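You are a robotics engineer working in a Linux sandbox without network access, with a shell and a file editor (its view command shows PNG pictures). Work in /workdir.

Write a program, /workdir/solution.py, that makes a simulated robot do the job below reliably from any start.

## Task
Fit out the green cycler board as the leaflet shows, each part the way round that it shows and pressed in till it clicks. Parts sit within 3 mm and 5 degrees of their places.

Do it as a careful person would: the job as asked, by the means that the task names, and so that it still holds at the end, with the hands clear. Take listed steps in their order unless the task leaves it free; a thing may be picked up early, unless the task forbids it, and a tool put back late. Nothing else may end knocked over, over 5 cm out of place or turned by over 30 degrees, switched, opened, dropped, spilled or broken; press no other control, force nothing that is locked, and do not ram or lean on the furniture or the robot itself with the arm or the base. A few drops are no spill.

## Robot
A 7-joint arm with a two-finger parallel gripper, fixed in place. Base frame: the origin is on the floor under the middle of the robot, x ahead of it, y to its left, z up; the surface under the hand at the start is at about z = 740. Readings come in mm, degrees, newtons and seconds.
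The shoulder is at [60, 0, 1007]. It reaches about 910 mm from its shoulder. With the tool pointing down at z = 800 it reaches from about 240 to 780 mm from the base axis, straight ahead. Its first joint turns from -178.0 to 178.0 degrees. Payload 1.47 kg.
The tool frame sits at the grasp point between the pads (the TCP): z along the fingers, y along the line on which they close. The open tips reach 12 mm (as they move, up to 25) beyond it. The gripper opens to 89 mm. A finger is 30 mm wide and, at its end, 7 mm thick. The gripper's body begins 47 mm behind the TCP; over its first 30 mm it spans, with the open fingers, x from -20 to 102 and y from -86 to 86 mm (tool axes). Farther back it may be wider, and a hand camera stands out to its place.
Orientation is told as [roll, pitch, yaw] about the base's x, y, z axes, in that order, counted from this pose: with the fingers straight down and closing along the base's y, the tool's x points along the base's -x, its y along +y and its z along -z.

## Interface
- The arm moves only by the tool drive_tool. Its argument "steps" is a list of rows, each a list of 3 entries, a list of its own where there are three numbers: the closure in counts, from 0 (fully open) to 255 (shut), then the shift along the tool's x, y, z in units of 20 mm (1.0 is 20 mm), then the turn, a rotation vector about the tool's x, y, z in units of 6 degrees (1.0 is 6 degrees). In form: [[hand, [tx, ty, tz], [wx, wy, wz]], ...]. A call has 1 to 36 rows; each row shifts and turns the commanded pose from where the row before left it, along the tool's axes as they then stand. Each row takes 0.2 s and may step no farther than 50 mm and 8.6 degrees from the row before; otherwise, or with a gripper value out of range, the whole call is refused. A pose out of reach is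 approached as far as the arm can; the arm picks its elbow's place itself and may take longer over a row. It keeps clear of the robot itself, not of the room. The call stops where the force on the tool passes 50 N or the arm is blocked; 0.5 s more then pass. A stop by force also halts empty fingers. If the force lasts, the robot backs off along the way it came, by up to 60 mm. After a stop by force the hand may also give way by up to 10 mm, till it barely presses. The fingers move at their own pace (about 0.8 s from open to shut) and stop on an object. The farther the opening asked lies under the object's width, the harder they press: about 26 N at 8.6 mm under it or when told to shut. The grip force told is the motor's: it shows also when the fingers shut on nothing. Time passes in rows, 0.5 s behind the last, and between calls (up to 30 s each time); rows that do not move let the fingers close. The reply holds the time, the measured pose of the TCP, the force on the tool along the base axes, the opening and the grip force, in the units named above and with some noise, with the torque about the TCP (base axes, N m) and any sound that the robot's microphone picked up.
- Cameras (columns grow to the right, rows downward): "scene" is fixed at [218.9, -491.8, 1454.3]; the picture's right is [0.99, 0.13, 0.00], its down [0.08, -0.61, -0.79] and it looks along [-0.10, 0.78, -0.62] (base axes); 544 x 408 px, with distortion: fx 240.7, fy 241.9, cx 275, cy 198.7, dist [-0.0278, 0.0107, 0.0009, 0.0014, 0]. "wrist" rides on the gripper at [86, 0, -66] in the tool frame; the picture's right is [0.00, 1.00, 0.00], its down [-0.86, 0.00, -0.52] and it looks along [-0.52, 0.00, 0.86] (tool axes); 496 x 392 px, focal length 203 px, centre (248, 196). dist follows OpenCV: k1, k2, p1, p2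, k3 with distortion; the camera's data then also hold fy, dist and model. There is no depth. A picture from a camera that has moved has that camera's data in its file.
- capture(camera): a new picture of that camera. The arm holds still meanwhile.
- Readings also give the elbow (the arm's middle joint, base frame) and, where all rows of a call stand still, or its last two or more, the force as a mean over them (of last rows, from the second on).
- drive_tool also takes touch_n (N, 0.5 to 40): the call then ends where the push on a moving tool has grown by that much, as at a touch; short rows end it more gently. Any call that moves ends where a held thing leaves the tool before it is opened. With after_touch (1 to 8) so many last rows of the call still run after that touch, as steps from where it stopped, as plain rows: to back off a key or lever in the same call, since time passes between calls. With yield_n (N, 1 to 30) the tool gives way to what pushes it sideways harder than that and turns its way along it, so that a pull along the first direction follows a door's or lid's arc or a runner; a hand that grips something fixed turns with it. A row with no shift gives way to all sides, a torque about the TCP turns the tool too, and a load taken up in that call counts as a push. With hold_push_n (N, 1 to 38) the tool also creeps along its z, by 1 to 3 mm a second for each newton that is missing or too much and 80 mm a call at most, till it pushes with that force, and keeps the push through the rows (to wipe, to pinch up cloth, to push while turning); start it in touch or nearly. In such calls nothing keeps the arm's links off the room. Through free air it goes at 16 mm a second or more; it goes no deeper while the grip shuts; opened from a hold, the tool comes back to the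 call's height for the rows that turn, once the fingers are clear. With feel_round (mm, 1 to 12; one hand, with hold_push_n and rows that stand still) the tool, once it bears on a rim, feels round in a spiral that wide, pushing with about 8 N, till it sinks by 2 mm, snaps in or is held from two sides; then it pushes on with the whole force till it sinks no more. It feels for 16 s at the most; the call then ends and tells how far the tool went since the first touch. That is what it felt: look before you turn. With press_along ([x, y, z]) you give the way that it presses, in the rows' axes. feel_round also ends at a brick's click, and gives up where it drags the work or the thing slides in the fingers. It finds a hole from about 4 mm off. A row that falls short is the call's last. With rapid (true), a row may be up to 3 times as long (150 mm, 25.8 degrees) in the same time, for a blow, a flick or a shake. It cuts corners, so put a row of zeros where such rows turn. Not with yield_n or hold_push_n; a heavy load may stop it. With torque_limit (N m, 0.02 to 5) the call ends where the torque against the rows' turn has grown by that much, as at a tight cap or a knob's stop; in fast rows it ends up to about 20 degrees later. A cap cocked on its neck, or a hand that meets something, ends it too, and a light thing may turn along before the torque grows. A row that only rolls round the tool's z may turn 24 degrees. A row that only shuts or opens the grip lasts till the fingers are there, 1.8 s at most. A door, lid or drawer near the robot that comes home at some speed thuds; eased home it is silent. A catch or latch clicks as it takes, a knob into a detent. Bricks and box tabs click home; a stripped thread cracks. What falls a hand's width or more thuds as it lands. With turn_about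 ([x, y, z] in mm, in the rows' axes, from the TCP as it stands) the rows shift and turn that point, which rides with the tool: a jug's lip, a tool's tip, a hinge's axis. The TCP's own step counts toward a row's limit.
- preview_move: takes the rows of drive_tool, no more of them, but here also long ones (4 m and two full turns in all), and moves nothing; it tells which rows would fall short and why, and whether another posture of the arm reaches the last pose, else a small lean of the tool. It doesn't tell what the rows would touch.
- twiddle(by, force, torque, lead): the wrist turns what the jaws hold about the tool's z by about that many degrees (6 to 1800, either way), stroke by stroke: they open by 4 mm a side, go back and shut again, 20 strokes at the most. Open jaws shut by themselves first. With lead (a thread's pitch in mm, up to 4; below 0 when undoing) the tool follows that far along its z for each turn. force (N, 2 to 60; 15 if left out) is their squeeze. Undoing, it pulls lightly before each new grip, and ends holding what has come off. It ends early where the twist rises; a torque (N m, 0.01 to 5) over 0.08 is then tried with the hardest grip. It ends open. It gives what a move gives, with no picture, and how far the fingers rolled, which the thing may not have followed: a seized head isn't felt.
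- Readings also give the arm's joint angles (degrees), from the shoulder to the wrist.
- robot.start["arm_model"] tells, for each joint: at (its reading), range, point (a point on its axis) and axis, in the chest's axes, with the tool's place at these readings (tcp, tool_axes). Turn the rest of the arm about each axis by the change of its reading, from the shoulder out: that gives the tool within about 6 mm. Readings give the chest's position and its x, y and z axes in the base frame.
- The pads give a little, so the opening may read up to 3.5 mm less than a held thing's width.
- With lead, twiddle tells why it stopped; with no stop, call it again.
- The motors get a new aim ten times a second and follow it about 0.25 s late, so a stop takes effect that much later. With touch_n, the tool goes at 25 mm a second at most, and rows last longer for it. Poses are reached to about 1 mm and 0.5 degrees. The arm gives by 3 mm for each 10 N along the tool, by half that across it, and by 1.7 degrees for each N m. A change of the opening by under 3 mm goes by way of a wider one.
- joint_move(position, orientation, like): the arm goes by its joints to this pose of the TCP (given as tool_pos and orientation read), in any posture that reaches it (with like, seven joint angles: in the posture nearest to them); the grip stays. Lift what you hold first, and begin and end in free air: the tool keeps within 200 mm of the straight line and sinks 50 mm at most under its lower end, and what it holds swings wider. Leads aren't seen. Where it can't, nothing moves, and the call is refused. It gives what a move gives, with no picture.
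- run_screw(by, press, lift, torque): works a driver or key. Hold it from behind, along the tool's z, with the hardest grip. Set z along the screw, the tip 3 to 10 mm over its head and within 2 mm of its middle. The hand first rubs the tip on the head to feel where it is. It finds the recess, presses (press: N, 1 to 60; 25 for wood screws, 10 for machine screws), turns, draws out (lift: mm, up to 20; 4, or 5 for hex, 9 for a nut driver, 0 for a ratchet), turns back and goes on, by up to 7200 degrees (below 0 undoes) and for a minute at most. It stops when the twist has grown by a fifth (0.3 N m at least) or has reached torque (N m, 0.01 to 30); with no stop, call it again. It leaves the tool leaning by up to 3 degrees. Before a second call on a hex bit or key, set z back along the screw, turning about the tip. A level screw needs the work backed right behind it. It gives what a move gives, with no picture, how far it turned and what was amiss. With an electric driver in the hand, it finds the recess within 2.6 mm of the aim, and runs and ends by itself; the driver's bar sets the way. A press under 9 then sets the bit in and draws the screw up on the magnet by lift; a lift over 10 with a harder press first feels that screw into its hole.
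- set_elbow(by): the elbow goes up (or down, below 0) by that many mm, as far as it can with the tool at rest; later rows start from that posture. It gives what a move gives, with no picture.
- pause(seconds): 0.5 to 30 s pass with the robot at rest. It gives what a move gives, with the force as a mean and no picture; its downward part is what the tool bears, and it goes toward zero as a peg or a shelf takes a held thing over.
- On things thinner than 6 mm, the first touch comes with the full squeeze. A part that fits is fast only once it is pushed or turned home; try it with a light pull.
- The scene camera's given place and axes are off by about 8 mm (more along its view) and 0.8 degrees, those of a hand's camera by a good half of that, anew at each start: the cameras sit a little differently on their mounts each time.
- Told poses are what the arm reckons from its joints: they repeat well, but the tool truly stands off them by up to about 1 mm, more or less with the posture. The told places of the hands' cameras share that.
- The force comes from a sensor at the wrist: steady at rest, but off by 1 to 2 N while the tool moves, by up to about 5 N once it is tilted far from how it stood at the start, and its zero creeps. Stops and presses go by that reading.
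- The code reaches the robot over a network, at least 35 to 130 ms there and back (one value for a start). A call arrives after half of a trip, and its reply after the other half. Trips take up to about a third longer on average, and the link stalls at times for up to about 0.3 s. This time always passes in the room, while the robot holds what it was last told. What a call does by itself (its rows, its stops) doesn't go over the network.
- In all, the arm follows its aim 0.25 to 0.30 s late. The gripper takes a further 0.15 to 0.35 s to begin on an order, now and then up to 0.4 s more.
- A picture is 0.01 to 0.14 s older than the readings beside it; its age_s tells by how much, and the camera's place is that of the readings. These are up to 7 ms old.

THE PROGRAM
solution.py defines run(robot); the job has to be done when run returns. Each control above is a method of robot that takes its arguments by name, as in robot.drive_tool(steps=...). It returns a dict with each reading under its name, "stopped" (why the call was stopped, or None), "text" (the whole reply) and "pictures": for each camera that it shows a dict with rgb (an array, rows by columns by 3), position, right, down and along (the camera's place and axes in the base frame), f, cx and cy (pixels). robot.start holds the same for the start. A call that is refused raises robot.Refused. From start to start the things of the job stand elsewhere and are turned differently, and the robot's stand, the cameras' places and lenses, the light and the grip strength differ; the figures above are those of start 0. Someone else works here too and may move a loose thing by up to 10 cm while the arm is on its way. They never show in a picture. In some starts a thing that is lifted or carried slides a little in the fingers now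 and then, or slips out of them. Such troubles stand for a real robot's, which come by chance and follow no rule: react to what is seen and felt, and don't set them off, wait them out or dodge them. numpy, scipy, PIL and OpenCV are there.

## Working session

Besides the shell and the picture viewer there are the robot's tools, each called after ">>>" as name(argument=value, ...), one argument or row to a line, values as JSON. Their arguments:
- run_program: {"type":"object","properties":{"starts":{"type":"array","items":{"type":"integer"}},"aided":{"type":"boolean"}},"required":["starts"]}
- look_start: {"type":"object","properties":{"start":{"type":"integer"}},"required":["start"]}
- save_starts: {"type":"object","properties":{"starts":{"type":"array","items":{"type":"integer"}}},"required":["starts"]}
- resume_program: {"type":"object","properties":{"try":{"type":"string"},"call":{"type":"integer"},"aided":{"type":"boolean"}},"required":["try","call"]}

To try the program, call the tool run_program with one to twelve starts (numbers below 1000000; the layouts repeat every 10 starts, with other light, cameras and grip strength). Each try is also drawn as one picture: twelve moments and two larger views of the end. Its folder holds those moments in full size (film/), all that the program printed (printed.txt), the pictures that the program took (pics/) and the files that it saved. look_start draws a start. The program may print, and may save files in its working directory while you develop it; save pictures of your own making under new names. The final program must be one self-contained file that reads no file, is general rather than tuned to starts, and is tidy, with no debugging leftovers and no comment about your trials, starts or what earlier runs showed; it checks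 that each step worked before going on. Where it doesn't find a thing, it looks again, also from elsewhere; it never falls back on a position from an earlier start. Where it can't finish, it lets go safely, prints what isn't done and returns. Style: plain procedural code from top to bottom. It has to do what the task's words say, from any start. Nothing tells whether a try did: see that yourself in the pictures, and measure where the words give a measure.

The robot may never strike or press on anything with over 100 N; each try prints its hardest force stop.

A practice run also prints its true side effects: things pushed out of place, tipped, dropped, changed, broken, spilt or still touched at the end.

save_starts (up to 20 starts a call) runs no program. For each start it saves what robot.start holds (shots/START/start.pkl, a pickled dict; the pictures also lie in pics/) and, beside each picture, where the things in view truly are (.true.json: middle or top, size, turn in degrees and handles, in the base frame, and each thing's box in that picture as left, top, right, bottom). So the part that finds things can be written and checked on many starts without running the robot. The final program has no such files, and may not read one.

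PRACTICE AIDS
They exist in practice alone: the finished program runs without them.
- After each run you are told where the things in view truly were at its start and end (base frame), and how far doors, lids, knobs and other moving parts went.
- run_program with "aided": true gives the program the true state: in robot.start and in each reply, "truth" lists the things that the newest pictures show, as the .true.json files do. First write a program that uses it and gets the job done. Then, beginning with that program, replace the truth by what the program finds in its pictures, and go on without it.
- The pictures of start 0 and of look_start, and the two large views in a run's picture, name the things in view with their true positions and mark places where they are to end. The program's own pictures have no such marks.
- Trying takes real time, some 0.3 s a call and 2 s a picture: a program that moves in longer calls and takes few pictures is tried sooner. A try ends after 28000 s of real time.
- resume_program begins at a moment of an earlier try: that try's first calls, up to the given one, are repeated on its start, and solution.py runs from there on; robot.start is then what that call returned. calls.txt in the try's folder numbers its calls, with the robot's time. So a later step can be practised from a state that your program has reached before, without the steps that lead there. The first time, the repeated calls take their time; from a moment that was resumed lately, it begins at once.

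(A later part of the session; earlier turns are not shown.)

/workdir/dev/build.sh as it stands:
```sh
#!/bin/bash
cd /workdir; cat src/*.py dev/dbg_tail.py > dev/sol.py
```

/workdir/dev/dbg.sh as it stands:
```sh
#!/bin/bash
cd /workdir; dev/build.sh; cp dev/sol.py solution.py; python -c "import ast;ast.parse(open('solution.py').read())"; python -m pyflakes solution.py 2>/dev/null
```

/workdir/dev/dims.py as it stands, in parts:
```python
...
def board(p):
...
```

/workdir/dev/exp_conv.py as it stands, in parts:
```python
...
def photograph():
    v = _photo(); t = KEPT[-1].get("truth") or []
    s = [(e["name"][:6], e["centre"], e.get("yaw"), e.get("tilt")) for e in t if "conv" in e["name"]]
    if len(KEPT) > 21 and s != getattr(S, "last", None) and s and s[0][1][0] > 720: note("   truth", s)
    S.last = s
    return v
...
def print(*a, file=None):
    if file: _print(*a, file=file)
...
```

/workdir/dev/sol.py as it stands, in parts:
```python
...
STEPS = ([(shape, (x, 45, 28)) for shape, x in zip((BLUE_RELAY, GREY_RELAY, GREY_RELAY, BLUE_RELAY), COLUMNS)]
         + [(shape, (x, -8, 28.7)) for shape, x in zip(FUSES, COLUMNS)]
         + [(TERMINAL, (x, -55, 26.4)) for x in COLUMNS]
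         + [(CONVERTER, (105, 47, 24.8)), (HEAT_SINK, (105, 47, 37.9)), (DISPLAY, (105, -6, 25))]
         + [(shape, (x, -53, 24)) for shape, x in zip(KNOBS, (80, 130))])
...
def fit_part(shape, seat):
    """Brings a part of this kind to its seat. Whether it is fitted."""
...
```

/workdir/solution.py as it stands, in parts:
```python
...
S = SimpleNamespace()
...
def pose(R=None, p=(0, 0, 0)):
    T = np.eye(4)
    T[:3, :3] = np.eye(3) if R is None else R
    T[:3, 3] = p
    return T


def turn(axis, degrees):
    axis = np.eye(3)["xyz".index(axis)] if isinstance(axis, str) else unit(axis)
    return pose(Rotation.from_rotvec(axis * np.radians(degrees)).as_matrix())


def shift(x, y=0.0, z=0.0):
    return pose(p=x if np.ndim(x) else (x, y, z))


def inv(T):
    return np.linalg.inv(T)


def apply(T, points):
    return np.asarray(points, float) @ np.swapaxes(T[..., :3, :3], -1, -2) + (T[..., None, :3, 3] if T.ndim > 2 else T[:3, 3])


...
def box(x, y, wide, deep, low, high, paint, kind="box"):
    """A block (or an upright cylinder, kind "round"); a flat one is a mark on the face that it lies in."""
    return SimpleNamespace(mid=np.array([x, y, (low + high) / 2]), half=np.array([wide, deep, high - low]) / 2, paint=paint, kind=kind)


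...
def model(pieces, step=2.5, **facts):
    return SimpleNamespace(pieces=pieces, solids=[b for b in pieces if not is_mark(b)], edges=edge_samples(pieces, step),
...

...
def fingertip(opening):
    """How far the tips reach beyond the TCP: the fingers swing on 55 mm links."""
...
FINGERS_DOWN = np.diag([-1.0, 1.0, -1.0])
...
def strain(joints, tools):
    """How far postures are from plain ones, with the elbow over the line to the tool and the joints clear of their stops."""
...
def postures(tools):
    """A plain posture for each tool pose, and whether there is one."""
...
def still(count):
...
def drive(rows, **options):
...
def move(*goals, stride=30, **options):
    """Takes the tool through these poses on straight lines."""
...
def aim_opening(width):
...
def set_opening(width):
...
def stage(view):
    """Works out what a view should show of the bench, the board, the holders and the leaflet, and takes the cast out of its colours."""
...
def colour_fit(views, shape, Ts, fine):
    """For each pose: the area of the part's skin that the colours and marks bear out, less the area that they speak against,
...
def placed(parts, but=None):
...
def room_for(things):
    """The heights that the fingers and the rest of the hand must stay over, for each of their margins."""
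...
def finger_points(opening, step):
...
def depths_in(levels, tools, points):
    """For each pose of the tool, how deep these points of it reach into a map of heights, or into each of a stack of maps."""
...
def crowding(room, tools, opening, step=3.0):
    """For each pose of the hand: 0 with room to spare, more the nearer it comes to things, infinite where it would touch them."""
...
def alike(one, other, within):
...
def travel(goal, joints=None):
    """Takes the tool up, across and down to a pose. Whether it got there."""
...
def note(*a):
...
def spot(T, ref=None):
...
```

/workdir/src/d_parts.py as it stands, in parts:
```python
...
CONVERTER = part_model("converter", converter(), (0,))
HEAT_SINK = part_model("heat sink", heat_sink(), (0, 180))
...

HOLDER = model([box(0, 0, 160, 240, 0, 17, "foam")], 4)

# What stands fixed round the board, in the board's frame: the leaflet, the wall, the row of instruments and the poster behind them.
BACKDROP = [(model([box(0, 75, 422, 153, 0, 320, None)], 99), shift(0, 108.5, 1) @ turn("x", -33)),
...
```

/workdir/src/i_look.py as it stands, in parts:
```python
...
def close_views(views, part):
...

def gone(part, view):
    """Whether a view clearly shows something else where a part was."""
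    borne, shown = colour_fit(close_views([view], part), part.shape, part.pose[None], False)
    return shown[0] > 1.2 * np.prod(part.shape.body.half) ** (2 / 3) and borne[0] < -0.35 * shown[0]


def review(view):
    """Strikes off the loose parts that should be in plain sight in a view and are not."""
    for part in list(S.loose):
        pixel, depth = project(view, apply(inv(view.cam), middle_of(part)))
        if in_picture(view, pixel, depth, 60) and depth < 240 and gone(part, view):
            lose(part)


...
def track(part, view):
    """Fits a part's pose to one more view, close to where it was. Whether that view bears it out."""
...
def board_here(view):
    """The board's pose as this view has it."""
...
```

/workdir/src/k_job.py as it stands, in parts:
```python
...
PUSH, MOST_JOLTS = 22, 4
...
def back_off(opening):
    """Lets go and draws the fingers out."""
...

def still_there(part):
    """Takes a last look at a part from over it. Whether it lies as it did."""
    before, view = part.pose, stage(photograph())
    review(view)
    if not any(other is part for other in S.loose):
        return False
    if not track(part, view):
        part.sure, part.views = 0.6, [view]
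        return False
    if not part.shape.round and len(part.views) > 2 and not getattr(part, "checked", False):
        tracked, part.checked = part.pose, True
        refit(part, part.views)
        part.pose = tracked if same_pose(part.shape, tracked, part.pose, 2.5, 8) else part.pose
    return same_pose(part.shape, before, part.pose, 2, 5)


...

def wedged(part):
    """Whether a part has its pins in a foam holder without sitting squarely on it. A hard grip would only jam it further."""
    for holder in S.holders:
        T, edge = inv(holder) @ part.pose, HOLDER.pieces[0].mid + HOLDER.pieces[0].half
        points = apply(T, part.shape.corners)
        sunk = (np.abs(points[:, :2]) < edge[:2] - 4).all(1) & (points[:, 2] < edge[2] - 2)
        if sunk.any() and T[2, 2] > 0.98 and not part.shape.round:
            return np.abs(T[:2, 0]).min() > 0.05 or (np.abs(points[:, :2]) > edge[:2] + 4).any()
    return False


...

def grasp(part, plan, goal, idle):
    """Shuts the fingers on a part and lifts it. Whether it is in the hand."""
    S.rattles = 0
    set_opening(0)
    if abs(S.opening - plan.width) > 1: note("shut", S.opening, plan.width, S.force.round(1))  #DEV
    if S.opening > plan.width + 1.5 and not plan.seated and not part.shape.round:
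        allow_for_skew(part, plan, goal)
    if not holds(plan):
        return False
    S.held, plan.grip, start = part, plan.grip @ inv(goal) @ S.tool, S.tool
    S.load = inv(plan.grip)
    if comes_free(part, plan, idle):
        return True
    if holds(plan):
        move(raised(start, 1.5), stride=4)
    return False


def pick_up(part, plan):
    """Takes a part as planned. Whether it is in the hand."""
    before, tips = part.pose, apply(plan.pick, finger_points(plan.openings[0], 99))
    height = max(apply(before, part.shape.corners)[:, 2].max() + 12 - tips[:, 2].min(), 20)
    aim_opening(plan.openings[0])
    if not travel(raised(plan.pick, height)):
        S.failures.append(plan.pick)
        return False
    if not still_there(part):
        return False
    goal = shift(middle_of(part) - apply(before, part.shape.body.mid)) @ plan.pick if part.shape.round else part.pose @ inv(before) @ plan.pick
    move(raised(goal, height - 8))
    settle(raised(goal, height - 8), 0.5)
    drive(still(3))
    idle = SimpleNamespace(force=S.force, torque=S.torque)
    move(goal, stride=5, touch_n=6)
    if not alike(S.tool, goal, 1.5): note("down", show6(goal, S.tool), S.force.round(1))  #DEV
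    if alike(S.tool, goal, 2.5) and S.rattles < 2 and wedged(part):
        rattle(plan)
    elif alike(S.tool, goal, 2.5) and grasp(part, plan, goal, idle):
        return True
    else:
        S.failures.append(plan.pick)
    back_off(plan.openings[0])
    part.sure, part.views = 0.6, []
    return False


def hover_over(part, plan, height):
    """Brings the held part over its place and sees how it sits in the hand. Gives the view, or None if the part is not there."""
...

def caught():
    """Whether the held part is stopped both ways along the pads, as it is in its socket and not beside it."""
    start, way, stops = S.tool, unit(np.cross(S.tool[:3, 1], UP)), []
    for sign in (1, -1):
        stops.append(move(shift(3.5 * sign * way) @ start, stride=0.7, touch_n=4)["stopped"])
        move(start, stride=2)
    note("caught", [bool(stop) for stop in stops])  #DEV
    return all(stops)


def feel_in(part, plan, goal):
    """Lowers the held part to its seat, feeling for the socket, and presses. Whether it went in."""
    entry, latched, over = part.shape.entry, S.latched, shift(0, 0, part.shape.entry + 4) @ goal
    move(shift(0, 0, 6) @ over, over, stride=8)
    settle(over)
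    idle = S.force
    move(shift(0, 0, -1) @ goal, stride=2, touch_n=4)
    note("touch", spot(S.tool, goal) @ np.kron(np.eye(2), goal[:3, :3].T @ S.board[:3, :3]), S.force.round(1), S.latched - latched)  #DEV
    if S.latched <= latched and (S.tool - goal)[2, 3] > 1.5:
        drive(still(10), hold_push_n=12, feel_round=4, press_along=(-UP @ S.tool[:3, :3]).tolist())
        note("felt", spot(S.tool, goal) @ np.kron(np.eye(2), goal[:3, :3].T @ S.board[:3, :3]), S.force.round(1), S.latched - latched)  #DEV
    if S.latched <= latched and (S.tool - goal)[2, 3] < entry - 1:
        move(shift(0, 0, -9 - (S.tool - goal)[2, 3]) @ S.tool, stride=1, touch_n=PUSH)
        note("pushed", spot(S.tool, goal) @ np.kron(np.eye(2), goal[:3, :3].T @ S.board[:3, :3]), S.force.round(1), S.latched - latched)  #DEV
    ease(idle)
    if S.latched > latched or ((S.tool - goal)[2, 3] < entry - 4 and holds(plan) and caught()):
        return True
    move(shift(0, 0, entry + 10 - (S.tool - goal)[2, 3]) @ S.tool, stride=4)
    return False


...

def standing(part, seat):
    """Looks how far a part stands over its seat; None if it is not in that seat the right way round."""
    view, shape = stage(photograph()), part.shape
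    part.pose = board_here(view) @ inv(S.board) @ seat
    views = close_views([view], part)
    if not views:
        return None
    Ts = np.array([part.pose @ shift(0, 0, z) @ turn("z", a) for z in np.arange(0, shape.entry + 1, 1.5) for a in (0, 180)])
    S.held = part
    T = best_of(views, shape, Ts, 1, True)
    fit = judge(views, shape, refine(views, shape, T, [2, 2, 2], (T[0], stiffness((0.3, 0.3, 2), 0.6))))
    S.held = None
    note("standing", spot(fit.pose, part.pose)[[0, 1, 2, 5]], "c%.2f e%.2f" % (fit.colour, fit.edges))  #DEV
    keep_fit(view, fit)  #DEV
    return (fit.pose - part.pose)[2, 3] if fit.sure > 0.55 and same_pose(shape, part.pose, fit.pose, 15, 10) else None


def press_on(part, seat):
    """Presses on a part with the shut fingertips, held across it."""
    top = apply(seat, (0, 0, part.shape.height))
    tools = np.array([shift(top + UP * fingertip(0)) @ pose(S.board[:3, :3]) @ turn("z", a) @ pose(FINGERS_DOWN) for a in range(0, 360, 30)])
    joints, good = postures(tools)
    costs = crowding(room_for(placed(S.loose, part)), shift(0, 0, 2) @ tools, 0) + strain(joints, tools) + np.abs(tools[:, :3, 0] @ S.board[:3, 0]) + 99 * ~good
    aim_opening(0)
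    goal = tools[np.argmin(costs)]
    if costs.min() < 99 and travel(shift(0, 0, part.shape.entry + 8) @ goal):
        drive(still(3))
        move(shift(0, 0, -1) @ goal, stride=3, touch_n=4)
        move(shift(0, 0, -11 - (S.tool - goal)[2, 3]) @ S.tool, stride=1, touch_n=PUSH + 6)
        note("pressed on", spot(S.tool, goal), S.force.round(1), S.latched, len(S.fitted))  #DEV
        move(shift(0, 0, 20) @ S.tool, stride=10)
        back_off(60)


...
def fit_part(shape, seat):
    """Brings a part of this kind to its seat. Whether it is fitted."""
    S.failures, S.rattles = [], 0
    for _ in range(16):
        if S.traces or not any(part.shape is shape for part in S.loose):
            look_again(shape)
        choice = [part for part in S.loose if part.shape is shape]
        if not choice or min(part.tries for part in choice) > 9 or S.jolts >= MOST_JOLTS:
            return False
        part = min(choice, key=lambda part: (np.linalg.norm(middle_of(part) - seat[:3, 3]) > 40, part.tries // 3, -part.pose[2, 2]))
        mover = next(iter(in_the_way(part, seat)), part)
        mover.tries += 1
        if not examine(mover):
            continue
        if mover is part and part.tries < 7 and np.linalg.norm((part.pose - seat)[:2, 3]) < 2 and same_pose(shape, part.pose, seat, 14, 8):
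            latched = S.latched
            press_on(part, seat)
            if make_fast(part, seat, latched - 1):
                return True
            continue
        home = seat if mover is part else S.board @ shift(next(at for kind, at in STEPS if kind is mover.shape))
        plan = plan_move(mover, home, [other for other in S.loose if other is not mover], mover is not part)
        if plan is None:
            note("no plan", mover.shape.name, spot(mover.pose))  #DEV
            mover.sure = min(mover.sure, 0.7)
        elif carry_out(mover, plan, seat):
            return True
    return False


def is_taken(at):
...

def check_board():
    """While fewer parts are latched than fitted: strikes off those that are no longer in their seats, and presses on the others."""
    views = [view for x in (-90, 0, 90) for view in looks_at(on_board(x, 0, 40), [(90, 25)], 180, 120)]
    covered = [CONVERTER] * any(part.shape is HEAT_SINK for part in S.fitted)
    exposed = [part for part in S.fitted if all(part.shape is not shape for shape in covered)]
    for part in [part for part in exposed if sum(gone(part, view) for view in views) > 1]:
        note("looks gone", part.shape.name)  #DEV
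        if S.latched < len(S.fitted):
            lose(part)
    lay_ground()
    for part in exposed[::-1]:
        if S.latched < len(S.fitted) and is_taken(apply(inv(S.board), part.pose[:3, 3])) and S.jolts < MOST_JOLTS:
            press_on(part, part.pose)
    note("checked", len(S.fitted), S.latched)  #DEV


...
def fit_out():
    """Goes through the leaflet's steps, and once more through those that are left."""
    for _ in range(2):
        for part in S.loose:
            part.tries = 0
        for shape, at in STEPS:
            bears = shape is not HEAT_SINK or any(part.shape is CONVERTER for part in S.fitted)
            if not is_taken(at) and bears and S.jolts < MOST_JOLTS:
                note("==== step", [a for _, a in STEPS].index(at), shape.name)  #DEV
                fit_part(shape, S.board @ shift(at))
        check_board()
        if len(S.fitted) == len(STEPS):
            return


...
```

```bash
cd /workdir; cp -r src /tmp/src_ctx9; cat dev/ed.py; cat > /tmp/e1.py <<'EOF'
import sys; sys.path.insert(0,'dev')
from ed import *
K='src/k_job.py'; I='src/i_look.py'
s=open(K).read()
def cut(s,a,b,new):
    i=s.index(a); j=s.index(b,i); return s[:i]+new+s[j:]
s=cut(s,'def still_there(part):','    if not part.shape.round and len(part.views) > 2','''def still_there(part, plan):
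    """Takes a last look at a part from over it. Whether it lies as it did, as far as that view can tell."""
    before, view = part.pose, stage(photograph())
    review(view)
    if not any(other is part for other in S.loose):
        return False
    if not track(part, view) and borne_out(part, view) != 0:
        part.sure, part.views = 0.6, [view]
        S.failures.append(plan.pick)
        return False
''')
s=s.replace('if not still_there(part):','if not still_there(part, plan):')
s=cut(s,'def wedged(part):','def grasp(','''def holder_of(part):
    """The holder in whose foam a part has its pins, or None."""
    for holder in S.holders:
        T = inv(holder) @ part.pose
        sunk = (np.abs(apply(T, part.shape.corners)) < HOLDER_EDGE - (4, 4, 2)).all(1)
        if sunk.any() and T[2, 2] > 0.98 and not part.shape.round:
            return holder
    return None


def wedged(part):
    """Whether a part has its pins in a holder without sitting squarely on it. A hard grip would only jam it further."""
    if holder_of(part) is None:
        return False
    T = inv(holder_of(part)) @ part.pose
    return np.abs(T[:2, 0]).min() > 0.05 or (np.abs(apply(T, part.shape.corners)) > HOLDER_EDGE + 4)[:, :2].any()


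def rattle(plan):
    """Works a part loose between slack fingers, which nudge it upward from either side in turn."""
    note("rattle")  #DEV
    jolts = S.jolts
    set_opening(plan.width + 2.5)
    drive([[S.closure, [0, side, down], [0, 0, 0]] for side, down in ((0.2, -0.3), (-0.2, 0.3), (-0.2, -0.3), (0.2, 0.3)) * 27])
    S.jolts = jolts


def handiest(part, tools, opening, prices=0):
    """The best of these poses of the hand at a part, for the arm and for the things round it; None if none will do."""
    joints, good = postures(tools)
    costs = prices + crowding(room_for(placed(S.loose, part)), shift(0, 0, 3) @ tools, opening) + np.where(good, strain(joints, tools), np.inf)
    return tools[np.argmin(costs)] if np.isfinite(costs.min()) else None


def pry(part, holder):
    """Pushes a part that sticks in a holder lengthwise toward the holder's middle with one finger, while the other pins the holder down."""
    T, length = inv(holder) @ part.pose, 2 * part.shape.body.half[0]
    between = T[:2, 3] - 8 * np.sign(T[:2, 0] @ T[:2, 3]) * T[:2, 0]
    foam = holder @ shift(*between, HOLDER_EDGE[2]) @ turn("z", np.degrees(np.arctan2(T[1, 0], T[0, 0])))
    tools = [foam @ turn("z", a) @ pose(FINGERS_DOWN) @ turn("y", lean) @ shift(0, 0, -fingertip(length + 20)) for a in (-90, 90) for lean in (-6, 0, 6)]
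    goal = handiest(part, np.array(tools), length + 20)
    aim_opening(length + 20)
    note("pry", None if goal is None else spot(goal))  #DEV
    if goal is not None and travel(shift(0, 0, part.shape.height + 17) @ goal):
        for _ in range(2):
            move(shift(0, 0, -4) @ goal, stride=2, touch_n=4)
            for gap in (20, 10, 4) if alike(S.tool, goal, 5) else ():
                aim_opening(length + gap)
                drive(still(8 if gap == 20 else 20), hold_push_n=15)
                note("pinch", gap, S.opening, spot(S.tool, goal), S.force.round(1))  #DEV
            aim_opening(length + 20)
            move(shift(0, 0, 5) @ S.tool)
        back_off(length + 20)
    part.sure, part.views = 0.6, []


''')
s=s.replace('    S.rattles = 0\n','').replace('S.rattles < 2 and wedged(part)','part.tries < 3 and wedged(part)')
s=cut(s,'def caught():','def feel_in(','')
s=cut(s,'    if S.latched > latched or (','def standing(','''    if S.latched <= latched:
        move(shift(0, 0, entry + 10 - (S.tool - goal)[2, 3]) @ S.tool, stride=4)
    return went_in


def press_in(part, plan):
    """Puts the held part into its socket, trying in turn the two grips that its picture allows. Whether it went in."""
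    taken, tried, room = plan.grip, [], room_for(placed(S.loose, part))
    for _ in range(2):
        plan.grip = taken
        view = hover_over(part, plan, part.shape.entry + 14)
        if view is None or len(plan.grips) < 2:
            break
        tried.append(min(plan.grips, key=lambda grip: sum(alike(grip, other, 2) for other in tried)))
        goal = board_here(view) @ inv(S.board) @ plan.target @ tried[-1]
        if depths_in(room.fingers, goal[None], finger_points(plan.width, 4))[0, 0] < 2 and feel_in(part, plan, goal):
            return True
    return False


''')
s=s.replace('''    if S.latched <= latched:
        move(shift(0, 0, entry + 10 - (S.tool - goal)[2, 3]) @ S.tool, stride=4)
    return went_in
''','''    if S.latched > latched:
        return True
    move(shift(0, 0, entry + 10 - (S.tool - goal)[2, 3]) @ S.tool, stride=4)
    return False
''')
s=s.replace('feeling for the socket, and presses. Whether it went in.','feeling for the socket, and presses. Whether it clicked in.')
s=cut(s,'    joints, good = postures(tools)\n    costs = crowding(room_for(placed(S.loose, part)), shift(0, 0, 2)','        drive(still(3))','''    goal = handiest(part, tools, 0, np.abs(tools[:, :3, 0] @ S.board[:3, 0]))
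    aim_opening(0)
    if goal is not None and travel(shift(0, 0, part.shape.entry + 8) @ goal):
''')
s=s.replace('S.failures, S.rattles = [], 0\n    for _ in range(16):','S.failures = []\n    for _ in range(20):').replace('for part in choice) > 9 or','for part in choice) > 12 or')
s=s.replace('''        home = seat if mover is part''','''        if mover.tries in (4, 6, 8, 10) and holder_of(mover) is not None:
            pry(mover, holder_of(mover))
            continue
        home = seat if mover is part''')
s=s.replace('''    covered = [CONVERTER] * any(part.shape is HEAT_SINK for part in S.fitted)
    exposed = [part for part in S.fitted if all(part.shape is not shape for shape in covered)]
''','''    exposed = [part for part in S.fitted if not (part.shape is CONVERTER and is_fitted(HEAT_SINK))]
''')
s=s.replace('''def check_board():''','''def is_fitted(shape):
    return any(part.shape is shape for part in S.fitted)


def check_board():''')
s=s.replace('''            bears = shape is not HEAT_SINK or any(part.shape is CONVERTER for part in S.fitted)
            if not is_taken(at) and bears and S.jolts < MOST_JOLTS:''','''            if not is_taken(at) and (shape is not HEAT_SINK or is_fitted(CONVERTER)) and S.jolts < MOST_JOLTS:''')
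open(K,'w').write(s)
s=open(I).read()
s=cut(s,'def gone(part, view):','def review(','''def borne_out(part, view):
    """How well a view bears out that a part is where it was; 0 if it shows too little of that place."""
    borne, shown = colour_fit(close_views([view], part), part.shape, part.pose[None], False)
    return borne[0] / shown[0] if shown[0] > 1.2 * np.prod(part.shape.body.half) ** (2 / 3) else 0


def gone(part, view):
    """Whether a view clearly shows something else where a part was."""
    return borne_out(part, view) < -0.35


''')
open(I,'w').write(s)
s=open('src/d_parts.py').read()
s=s.replace('HOLDER = model([box(0, 0, 160, 240, 0, 17, "foam")], 4)\n','HOLDER = model([box(0, 0, 160, 240, 0, 17, "foam")], 4)\nHOLDER_EDGE = HOLDER.corners.max(0)\n')
open('src/d_parts.py','w').write(s)
EOF
python /tmp/e1.py; diff -r /tmp/src_ctx9 src | head -250; dev/dbg.sh; python -c "
import solution as s; print(s.HOLDER_EDGE)"; cat dev/exp_conv.py
```

```text
def sub(p,a,b):
    p='/workdir/'+p; s=open(p).read(); assert s.count(a)==1,(p,a,s.count(a)); open(p,'w').write(s.replace(a,b))
def between(p,a,b,new):
    p='/workdir/'+p; s=open(p).read(); i=s.index(a); j=s.index(b,i) if b else len(s); open(p,'w').write(s[:i]+new+s[j:])
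diff -r /tmp/src_ctx9/d_parts.py src/d_parts.py
80a81
> HOLDER_EDGE = HOLDER.corners.max(0)
diff -r /tmp/src_ctx9/i_look.py src/i_look.py
99a100,105
> def borne_out(part, view):
>     """How well a view bears out that a part is where it was; 0 if it shows too little of that place."""
>     borne, shown = colour_fit(close_views([view], part), part.shape, part.pose[None], False)
>     return borne[0] / shown[0] if shown[0] > 1.2 * np.prod(part.shape.body.half) ** (2 / 3) else 0
> 
> 
102,103c108
<     borne, shown = colour_fit(close_views([view], part), part.shape, part.pose[None], False)
<     return shown[0] > 1.2 * np.prod(part.shape.body.half) ** (2 / 3) and borne[0] < -0.35 * shown[0]
---
>     return borne_out(part, view) < -0.35
diff -r /tmp/src_ctx9/k_job.py src/k_job.py
40,41c40,41
< def still_there(part):
<     """Takes a last look at a part from over it. Whether it lies as it did."""
---
> def still_there(part, plan):
>     """Takes a last look at a part from over it. Whether it lies as it did, as far as that view can tell."""
46c46
<     if not track(part, view):
---
>     if not track(part, view) and borne_out(part, view) != 0:
47a48
>         S.failures.append(plan.pick)
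86,87c87,88
< def wedged(part):
<     """Whether a part has its pins in a foam holder without sitting squarely on it. A hard grip would only jam it further."""
---
> def holder_of(part):
>     """The holder in whose foam a part has its pins, or None."""
89,91c90,91
<         T, edge = inv(holder) @ part.pose, HOLDER.pieces[0].mid + HOLDER.pieces[0].half
<         points = apply(T, part.shape.corners)
<         sunk = (np.abs(points[:, :2]) < edge[:2] - 4).all(1) & (points[:, 2] < edge[2] - 2)
---
>         T = inv(holder) @ part.pose
>         sunk = (np.abs(apply(T, part.shape.corners)) < HOLDER_EDGE - (4, 4, 2)).all(1)
93,94c93,102
<             return np.abs(T[:2, 0]).min() > 0.05 or (np.abs(points[:, :2]) > edge[:2] + 4).any()
<     return False
---
>             return holder
>     return None
> 
> 
> def wedged(part):
>     """Whether a part has its pins in a holder without sitting squarely on it. A hard grip would only jam it further."""
>     if holder_of(part) is None:
>         return False
>     T = inv(holder_of(part)) @ part.pose
>     return np.abs(T[:2, 0]).min() > 0.05 or (np.abs(apply(T, part.shape.corners)) > HOLDER_EDGE + 4)[:, :2].any()
100c108
<     S.rattles, jolts = S.rattles + 1, S.jolts
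---
>     jolts = S.jolts
105a114,142
> def handiest(part, tools, opening, prices=0):
>     """The best of these poses of the hand at a part, for the arm and for the things round it; None if none will do."""
>     joints, good = postures(tools)
>     costs = prices + crowding(room_for(placed(S.loose, part)), shift(0, 0, 3) @ tools, opening) + np.where(good, strain(joints, tools), np.inf)
>     return tools[np.argmin(costs)] if np.isfinite(costs.min()) else None
> 
> 
> def pry(part, holder):
>     """Pushes a part that sticks in a holder lengthwise toward the holder's middle with one finger, while the other pins the holder down."""
>     T, length = inv(holder) @ part.pose, 2 * part.shape.body.half[0]
>     between = T[:2, 3] - 8 * np.sign(T[:2, 0] @ T[:2, 3]) * T[:2, 0]
>     foam = holder @ shift(*between, HOLDER_EDGE[2]) @ turn("z", np.degrees(np.arctan2(T[1, 0], T[0, 0])))
>     tools = [foam @ turn("z", a) @ pose(FINGERS_DOWN) @ turn("y", lean) @ shift(0, 0, -fingertip(length + 20)) for a in (-90, 90) for lean in (-6, 0, 6)]
>     goal = handiest(part, np.array(tools), length + 20)
>     aim_opening(length + 20)
>     note("pry", None if goal is None else spot(goal))  #DEV
>     if goal is not None and travel(shift(0, 0, part.shape.height + 17) @ goal):
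>         for _ in range(2):
>             move(shift(0, 0, -4) @ goal, stride=2, touch_n=4)
>             for gap in (20, 10, 4) if alike(S.tool, goal, 5) else ():
>                 aim_opening(length + gap)
>                 drive(still(8 if gap == 20 else 20), hold_push_n=15)
>                 note("pinch", gap, S.opening, spot(S.tool, goal), S.force.round(1))  #DEV
>             aim_opening(length + 20)
>             move(shift(0, 0, 5) @ S.tool)
>         back_off(length + 20)
>     part.sure, part.views = 0.6, []
> 
> 
108d144
<     S.rattles = 0
132c168
<     if not still_there(part):
---
>     if not still_there(part, plan):
141c177
<     if alike(S.tool, goal, 2.5) and S.rattles < 2 and wedged(part):
---
>     if alike(S.tool, goal, 2.5) and part.tries < 3 and wedged(part):
201,210d236
< def caught():
<     """Whether the held part is stopped both ways along the pads, as it is in its socket and not beside it."""
<     start, way, stops = S.tool, unit(np.cross(S.tool[:3, 1], UP)), []
<     for sign in (1, -1):
<         stops.append(move(shift(3.5 * sign * way) @ start, stride=0.7, touch_n=4)["stopped"])
<         move(start, stride=2)
<     note("caught", [bool(stop) for stop in stops])  #DEV
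<     return all(stops)
< 
< 
212c238
<     """Lowers the held part to its seat, feeling for the socket, and presses. Whether it went in."""
---
>     """Lowers the held part to its seat, feeling for the socket, and presses. Whether it clicked in."""
226c252
<     if S.latched > latched or ((S.tool - goal)[2, 3] < entry - 4 and holds(plan) and caught()):
---
>     if S.latched > latched:
233,239c259,268
<     """Puts the held part into its socket. Whether it went in."""
<     view = hover_over(part, plan, part.shape.entry + 14)
<     if view is None or len(plan.grips) < 2:
<         return False
<     seat, room = board_here(view) @ inv(S.board) @ plan.target, room_for(placed(S.loose, part))
<     for grip in plan.grips:
<         if holds(plan) and depths_in(room.fingers, (seat @ grip)[None], finger_points(plan.width, 4))[0, 0] < 2 and feel_in(part, plan, seat @ grip):
---
>     """Puts the held part into its socket, trying in turn the two grips that its picture allows. Whether it went in."""
>     taken, tried, room = plan.grip, [], room_for(placed(S.loose, part))
>     for _ in range(2):
>         plan.grip = taken
>         view = hover_over(part, plan, part.shape.entry + 14)
>         if view is None or len(plan.grips) < 2:
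>             break
>         tried.append(min(plan.grips, key=lambda grip: sum(alike(grip, other, 2) for other in tried)))
>         goal = board_here(view) @ inv(S.board) @ plan.target @ tried[-1]
>         if depths_in(room.fingers, goal[None], finger_points(plan.width, 4))[0, 0] < 2 and feel_in(part, plan, goal):
265,266c294
<     joints, good = postures(tools)
<     costs = crowding(room_for(placed(S.loose, part)), shift(0, 0, 2) @ tools, 0) + strain(joints, tools) + np.abs(tools[:, :3, 0] @ S.board[:3, 0]) + 99 * ~good
---
>     goal = handiest(part, tools, 0, np.abs(tools[:, :3, 0] @ S.board[:3, 0]))
268,269c296
<     goal = tools[np.argmin(costs)]
<     if costs.min() < 99 and travel(shift(0, 0, part.shape.entry + 8) @ goal):
---
>     if goal is not None and travel(shift(0, 0, part.shape.entry + 8) @ goal):
320,321c347,348
<     S.failures, S.rattles = [], 0
<     for _ in range(16):
---
>     S.failures = []
>     for _ in range(20):
325c352
<         if not choice or min(part.tries for part in choice) > 9 or S.jolts >= MOST_JOLTS:
---
>         if not choice or min(part.tries for part in choice) > 12 or S.jolts >= MOST_JOLTS:
337a365,367
>         if mover.tries in (4, 6, 8, 10) and holder_of(mover) is not None:
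>             pry(mover, holder_of(mover))
>             continue
351a382,385
> def is_fitted(shape):
>     return any(part.shape is shape for part in S.fitted)
> 
> 
355,356c389
<     covered = [CONVERTER] * any(part.shape is HEAT_SINK for part in S.fitted)
<     exposed = [part for part in S.fitted if all(part.shape is not shape for shape in covered)]
---
>     exposed = [part for part in S.fitted if not (part.shape is CONVERTER and is_fitted(HEAT_SINK))]
390,391c423
<             bears = shape is not HEAT_SINK or any(part.shape is CONVERTER for part in S.fitted)
<             if not is_taken(at) and bears and S.jolts < MOST_JOLTS:
---
>             if not is_taken(at) and (shape is not HEAT_SINK or is_fitted(CONVERTER)) and S.jolts < MOST_JOLTS:
[ 80. 120.  17.]

_photo = photograph
def photograph():
    v = _photo(); t = KEPT[-1].get("truth") or []
    s = [(e["name"][:6], e["centre"], e.get("yaw"), e.get("tilt")) for e in t if "conv" in e["name"]]
    if len(KEPT) > 21 and s != getattr(S, "last", None) and s and s[0][1][0] > 720: note("   truth", s)
    S.last = s
    return v
_print = print
def print(*a, file=None):
    if file: _print(*a, file=file)
def fit_out():
    one = np.linalg.norm(S.board[:2, 3] - (492, 270)) < 6
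    for shape, at in STEPS[12:14] if one else STEPS[:4]:
        note("==== step", shape.name); ok = fit_part(shape, S.board @ shift(at)); note("result", ok)
        if not ok: return
```

```bash
cd /workdir
cat > dev/exp_pry.py <<'EOF'
def fit_out():
    for p in S.loose:
        if p.shape is CONVERTER: p.tries = 2
    for shape, at in STEPS[12:13]:
        note("==== step", shape.name); ok = fit_part(shape, S.board @ shift(at)); note("result", ok)
        if not ok: return
EOF
dev/build.sh; cat dev/sol.py dev/exp_conv.py dev/exp_pry.py > solution.py; cat dev/lg.sh dev/odd.sh
```

```text
#!/bin/bash
# compact log: lg.sh RUN START [from-regex]
cat /workdir/runs/$1_start$2/log.txt | grep -v "changed by as much\|sank and bears.* snap\| down \[\| board \[" | sed 's/\[ */[/g; s/  */ /g; s/\. / /g; s/\.\]/]/g; s/-0 /0 /g' | cut -c1-190
#!/bin/bash
# the unusual lines of a run's logs
for d in /workdir/runs/$1_start${2:-*}; do s=${d##*start}; echo "## $s"; /workdir/dev/lg.sh $1 $s | grep -v " track \| refit \|in hand.*[0-9] *$\| touch \| felt \|standing\|====\| plan \|pushed\|shut\|None snap\|set down\| way \|refused\|lifted\|sank and\| stock 17" | cut -c1-130 | awk '/hang/{h++; if(h%5)next} {print}' | head -${3:-30}; done
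```

>>> run_program(
  starts=[1,11,21,31,41],
  aided=true,
)

```text
start 1: the program ran to its end; ended at 449 s after 256 calls; force stops 0; side effects: none; picture: runs/056_start1/film.png
truly, at the start (base frame, mm): blue relay middle [334.0, 633.0, 758.0], turned 33.0 degrees; red fuse middle [397.0, 209.0, 744.0], turned -90.0 degrees; terminal block middle [775.0, 19.0, 753.0], turned -172.0 degrees; grey relay middle [145.0, 472.0, 758.0], turned -175.0 degrees; yellow fuse middle [377.0, 254.0, 748.0], turned -26.0 degrees; terminal block middle [369.0, 157.0, 753.0], turned -145.0 degrees; grey relay middle [325.0, 197.0, 758.0], turned 172.0 degrees; blue fuse middle [377.0, 395.0, 748.0], turned -168.0 degrees; terminal block middle [431.0, 139.0, 753.0], turned -72.0 degrees; blue relay middle [279.0, 271.0, 758.0], turned 164.0 degrees; green fuse middle [384.0, 544.0, 744.0], turned -112.0 degrees; terminal block middle [493.0, 94.0, 753.0], turned -147.0 degrees; converter module middle [781.0, 95.0, 760.0], turned -131.0 degrees; display module middle [508.0, 16.0, 750.0], turned -59.0 degrees; red knob middle [698.0, -6.0, 765.0], turned -10.0 degrees; white knob middle [665.0, -25.0, 765.0], turned -27.0 degrees
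truly, at the end (base frame, mm): blue relay middle [334.0, 633.0, 758.0], turned 33.0 degrees; red fuse middle [397.0, 209.0, 744.0], turned -90.0 degrees; grey relay middle [145.0, 472.0, 758.0], turned -175.0 degrees; yellow fuse middle [377.0, 254.0, 748.0], turned -26.0 degrees; terminal block middle [369.0, 157.0, 753.0], turned -145.0 degrees; grey relay middle [325.0, 197.0, 758.0], turned 172.0 degrees; blue fuse middle [377.0, 395.0, 748.0], turned -168.0 degrees; terminal block middle [431.0, 139.0, 753.0], turned -72.0 degrees; blue relay middle [279.0, 271.0, 758.0], turned 164.0 degrees; green fuse middle [384.0, 544.0, 744.0], turned -112.0 degrees; terminal block middle [493.0, 94.0, 753.0], turned -147.0 degrees; converter module middle [600.0, 230.0, 768.0], turned -45.0 degrees; display module middle [508.0, 16.0, 750.0], turned -59.0 degrees; red knob middle [684.0, -10.0, 765.0], turned -49.0 degrees; white knob middle [635.0, -14.0, 765.0], turned -30.0 degrees; heat sink middle [809.0, 202.0, 751.0], turned 104.0 degrees

start 11: the program ran to its end; ended at 424 s after 242 calls; force stops 0; side effects: none; picture: runs/056_start11/film.png
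truly, at the start (base frame, mm): blue relay middle [334.0, 633.0, 758.0], turned 33.0 degrees; red fuse middle [397.0, 209.0, 744.0], turned -90.0 degrees; terminal block middle [775.0, 19.0, 753.0], turned -172.0 degrees; grey relay middle [145.0, 472.0, 758.0], turned -175.0 degrees; yellow fuse middle [377.0, 254.0, 748.0], turned -26.0 degrees; terminal block middle [369.0, 157.0, 753.0], turned -145.0 degrees; grey relay middle [325.0, 197.0, 758.0], turned 172.0 degrees; blue fuse middle [377.0, 395.0, 748.0], turned -168.0 degrees; terminal block middle [431.0, 139.0, 753.0], turned -72.0 degrees; blue relay middle [279.0, 271.0, 758.0], turned 164.0 degrees; green fuse middle [384.0, 544.0, 744.0], turned -112.0 degrees; terminal block middle [493.0, 94.0, 753.0], turned -147.0 degrees; converter module middle [781.0, 95.0, 760.0], turned -131.0 degrees; display module middle [508.0, 16.0, 750.0], turned -59.0 degrees; red knob middle [698.0, -6.0, 765.0], turned -10.0 degrees; white knob middle [665.0, -25.0, 765.0], turned -27.0 degrees
truly, at the end (base frame, mm): blue relay middle [334.0, 633.0, 758.0], turned 33.0 degrees; red fuse middle [397.0, 209.0, 744.0], turned -90.0 degrees; grey relay middle [145.0, 472.0, 758.0], turned -175.0 degrees; yellow fuse middle [377.0, 254.0, 748.0], turned -26.0 degrees; terminal block middle [369.0, 157.0, 753.0], turned -145.0 degrees; grey relay middle [325.0, 197.0, 758.0], turned 172.0 degrees; blue fuse middle [377.0, 395.0, 748.0], turned -168.0 degrees; terminal block middle [431.0, 139.0, 753.0], turned -72.0 degrees; blue relay middle [279.0, 271.0, 758.0], turned 164.0 degrees; green fuse middle [384.0, 544.0, 744.0], turned -112.0 degrees; terminal block middle [493.0, 94.0, 753.0], turned -147.0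 degrees; converter module middle [600.0, 230.0, 768.0], turned -45.0 degrees; display module middle [508.0, 16.0, 750.0], turned -59.0 degrees; red knob middle [671.0, -22.0, 765.0], turned -45.0 degrees; white knob middle [649.0, -23.0, 765.0], turned -29.0 degrees; heat sink middle [809.0, 202.0, 751.0], turned 104.0 degrees

start 21: the program ran to its end; ended at 661 s after 375 calls; force stops 2, the hardest at 50 N; side effects: none; picture: runs/056_start21/film.png
truly, at the start (base frame, mm): blue relay middle [334.0, 633.0, 758.0], turned 33.0 degrees; red fuse middle [397.0, 209.0, 744.0], turned -90.0 degrees; terminal block middle [775.0, 19.0, 753.0], turned -172.0 degrees; grey relay middle [145.0, 472.0, 758.0], turned -175.0 degrees; yellow fuse middle [377.0, 254.0, 748.0], turned -26.0 degrees; terminal block middle [369.0, 157.0, 753.0], turned -145.0 degrees; grey relay middle [325.0, 197.0, 758.0], turned 172.0 degrees; blue fuse middle [377.0, 395.0, 748.0], turned -168.0 degrees; terminal block middle [431.0, 139.0, 753.0], turned -72.0 degrees; blue relay middle [279.0, 271.0, 758.0], turned 164.0 degrees; green fuse middle [384.0, 544.0, 744.0], turned -112.0 degrees; terminal block middle [493.0, 94.0, 753.0], turned -147.0 degrees; converter module middle [781.0, 95.0, 760.0], turned -131.0 degrees; display module middle [508.0, 16.0, 750.0], turned -59.0 degrees; red knob middle [698.0, -6.0, 765.0], turned -10.0 degrees; white knob middle [665.0, -25.0, 765.0], turned -27.0 degrees
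truly, at the end (base frame, mm): blue relay middle [334.0, 633.0, 758.0], turned 33.0 degrees; red fuse middle [397.0, 209.0, 744.0], turned -90.0 degrees; terminal block middle [775.0, 19.0, 753.0], turned -172.0 degrees; grey relay middle [145.0, 472.0, 758.0], turned -175.0 degrees; yellow fuse middle [377.0, 254.0, 748.0], turned -26.0 degrees; terminal block middle [369.0, 157.0, 753.0], turned -145.0 degrees; grey relay middle [325.0, 197.0, 758.0], turned 172.0 degrees; blue fuse middle [377.0, 395.0, 748.0], turned -168.0 degrees; terminal block middle [431.0, 139.0, 753.0], turned -72.0 degrees; blue relay middle [279.0, 271.0, 758.0], turned 164.0 degrees; terminal block middle [493.0, 94.0, 753.0], turned -147.0 degrees; converter module middle [600.0, 230.0, 768.0], turned -45.0 degrees; display module middle [508.0, 16.0, 750.0], turned -59.0 degrees; red knob middle [650.0, -36.0, 765.0], turned -69.0 degrees; white knob middle [625.0, -29.0, 765.0], turned -32.0 degrees; heat sink middle [809.0, 202.0, 751.0], turned 104.0 degrees

start 31: the program ran to its end; ended at 580 s after 328 calls; force stops 2, the hardest at 50 N; side effects: none; picture: runs/056_start31/film.png
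truly, at the start (base frame, mm): blue relay middle [334.0, 633.0, 758.0], turned 33.0 degrees; red fuse middle [397.0, 209.0, 744.0], turned -90.0 degrees; terminal block middle [775.0, 19.0, 753.0], turned -172.0 degrees; grey relay middle [145.0, 472.0, 758.0], turned -175.0 degrees; yellow fuse middle [377.0, 254.0, 748.0], turned -26.0 degrees; terminal block middle [369.0, 157.0, 753.0], turned -145.0 degrees; grey relay middle [325.0, 197.0, 758.0], turned 172.0 degrees; blue fuse middle [377.0, 395.0, 748.0], turned -168.0 degrees; terminal block middle [431.0, 139.0, 753.0], turned -72.0 degrees; blue relay middle [279.0, 271.0, 758.0], turned 164.0 degrees; green fuse middle [384.0, 544.0, 744.0], turned -112.0 degrees; terminal block middle [493.0, 94.0, 753.0], turned -147.0 degrees; converter module middle [781.0, 95.0, 760.0], turned -131.0 degrees; display module middle [508.0, 16.0, 750.0], turned -59.0 degrees; red knob middle [698.0, -6.0, 765.0], turned -10.0 degrees; white knob middle [665.0, -25.0, 765.0], turned -27.0 degrees
truly, at the end (base frame, mm): blue relay middle [334.0, 633.0, 758.0], turned 33.0 degrees; red fuse middle [397.0, 209.0, 744.0], turned -90.0 degrees; terminal block middle [775.0, 19.0, 753.0], turned -172.0 degrees; grey relay middle [145.0, 472.0, 758.0], turned -175.0 degrees; yellow fuse middle [377.0, 254.0, 748.0], turned -26.0 degrees; terminal block middle [369.0, 157.0, 753.0], turned -145.0 degrees; grey relay middle [325.0, 197.0, 758.0], turned 172.0 degrees; blue fuse middle [377.0, 395.0, 748.0], turned -168.0 degrees; terminal block middle [431.0, 139.0, 753.0], turned -72.0 degrees; blue relay middle [279.0, 271.0, 758.0], turned 164.0 degrees; terminal block middle [493.0, 94.0, 753.0], turned -147.0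 degrees; converter module middle [600.0, 230.0, 768.0], turned -45.0 degrees; display module middle [508.0, 16.0, 750.0], turned -59.0 degrees; red knob middle [666.0, -24.0, 765.0], turned -51.0 degrees; white knob middle [637.0, -25.0, 765.0], turned -22.0 degrees; heat sink middle [809.0, 202.0, 751.0], turned 104.0 degrees

start 41: the program ran to its end; ended at 333 s after 186 calls; force stops 0; side effects: none; picture: runs/056_start41/film.png
truly, at the start (base frame, mm): blue relay middle [334.0, 633.0, 758.0], turned 33.0 degrees; red fuse middle [397.0, 209.0, 744.0], turned -90.0 degrees; terminal block middle [775.0, 19.0, 753.0], turned -172.0 degrees; grey relay middle [145.0, 472.0, 758.0], turned -175.0 degrees; yellow fuse middle [377.0, 254.0, 748.0], turned -26.0 degrees; terminal block middle [369.0, 157.0, 753.0], turned -145.0 degrees; grey relay middle [325.0, 197.0, 758.0], turned 172.0 degrees; blue fuse middle [377.0, 395.0, 748.0], turned -168.0 degrees; terminal block middle [431.0, 139.0, 753.0], turned -72.0 degrees; blue relay middle [279.0, 271.0, 758.0], turned 164.0 degrees; green fuse middle [384.0, 544.0, 744.0], turned -112.0 degrees; terminal block middle [493.0, 94.0, 753.0], turned -147.0 degrees; converter module middle [781.0, 95.0, 760.0], turned -131.0 degrees; display module middle [508.0, 16.0, 750.0], turned -59.0 degrees; red knob middle [698.0, -6.0, 765.0], turned -10.0 degrees; white knob middle [665.0, -25.0, 765.0], turned -27.0 degrees
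truly, at the end (base frame, mm): blue relay middle [334.0, 633.0, 758.0], turned 33.0 degrees; red fuse middle [397.0, 209.0, 744.0], turned -90.0 degrees; grey relay middle [145.0, 472.0, 758.0], turned -175.0 degrees; yellow fuse middle [377.0, 254.0, 748.0], turned -26.0 degrees; terminal block middle [369.0, 157.0, 753.0], turned -145.0 degrees; grey relay middle [325.0, 197.0, 758.0], turned 172.0 degrees; blue fuse middle [377.0, 395.0, 748.0], turned -168.0 degrees; terminal block middle [431.0, 139.0, 753.0], turned -72.0 degrees; blue relay middle [279.0, 271.0, 758.0], turned 164.0 degrees; green fuse middle [384.0, 544.0, 744.0], turned -112.0 degrees; terminal block middle [493.0, 94.0, 753.0], turned -147.0 degrees; converter module middle [600.0, 230.0, 768.0], turned -45.0 degrees; display module middle [508.0, 16.0, 750.0], turned -59.0 degrees; red knob middle [690.0, -16.0, 765.0], turned -33.0 degrees; white knob middle [648.0, -29.0, 765.0], turned -32.0 degrees; cycler board leaflet middle [638.0, 416.0, 873.0], turned -45.0 degrees
```

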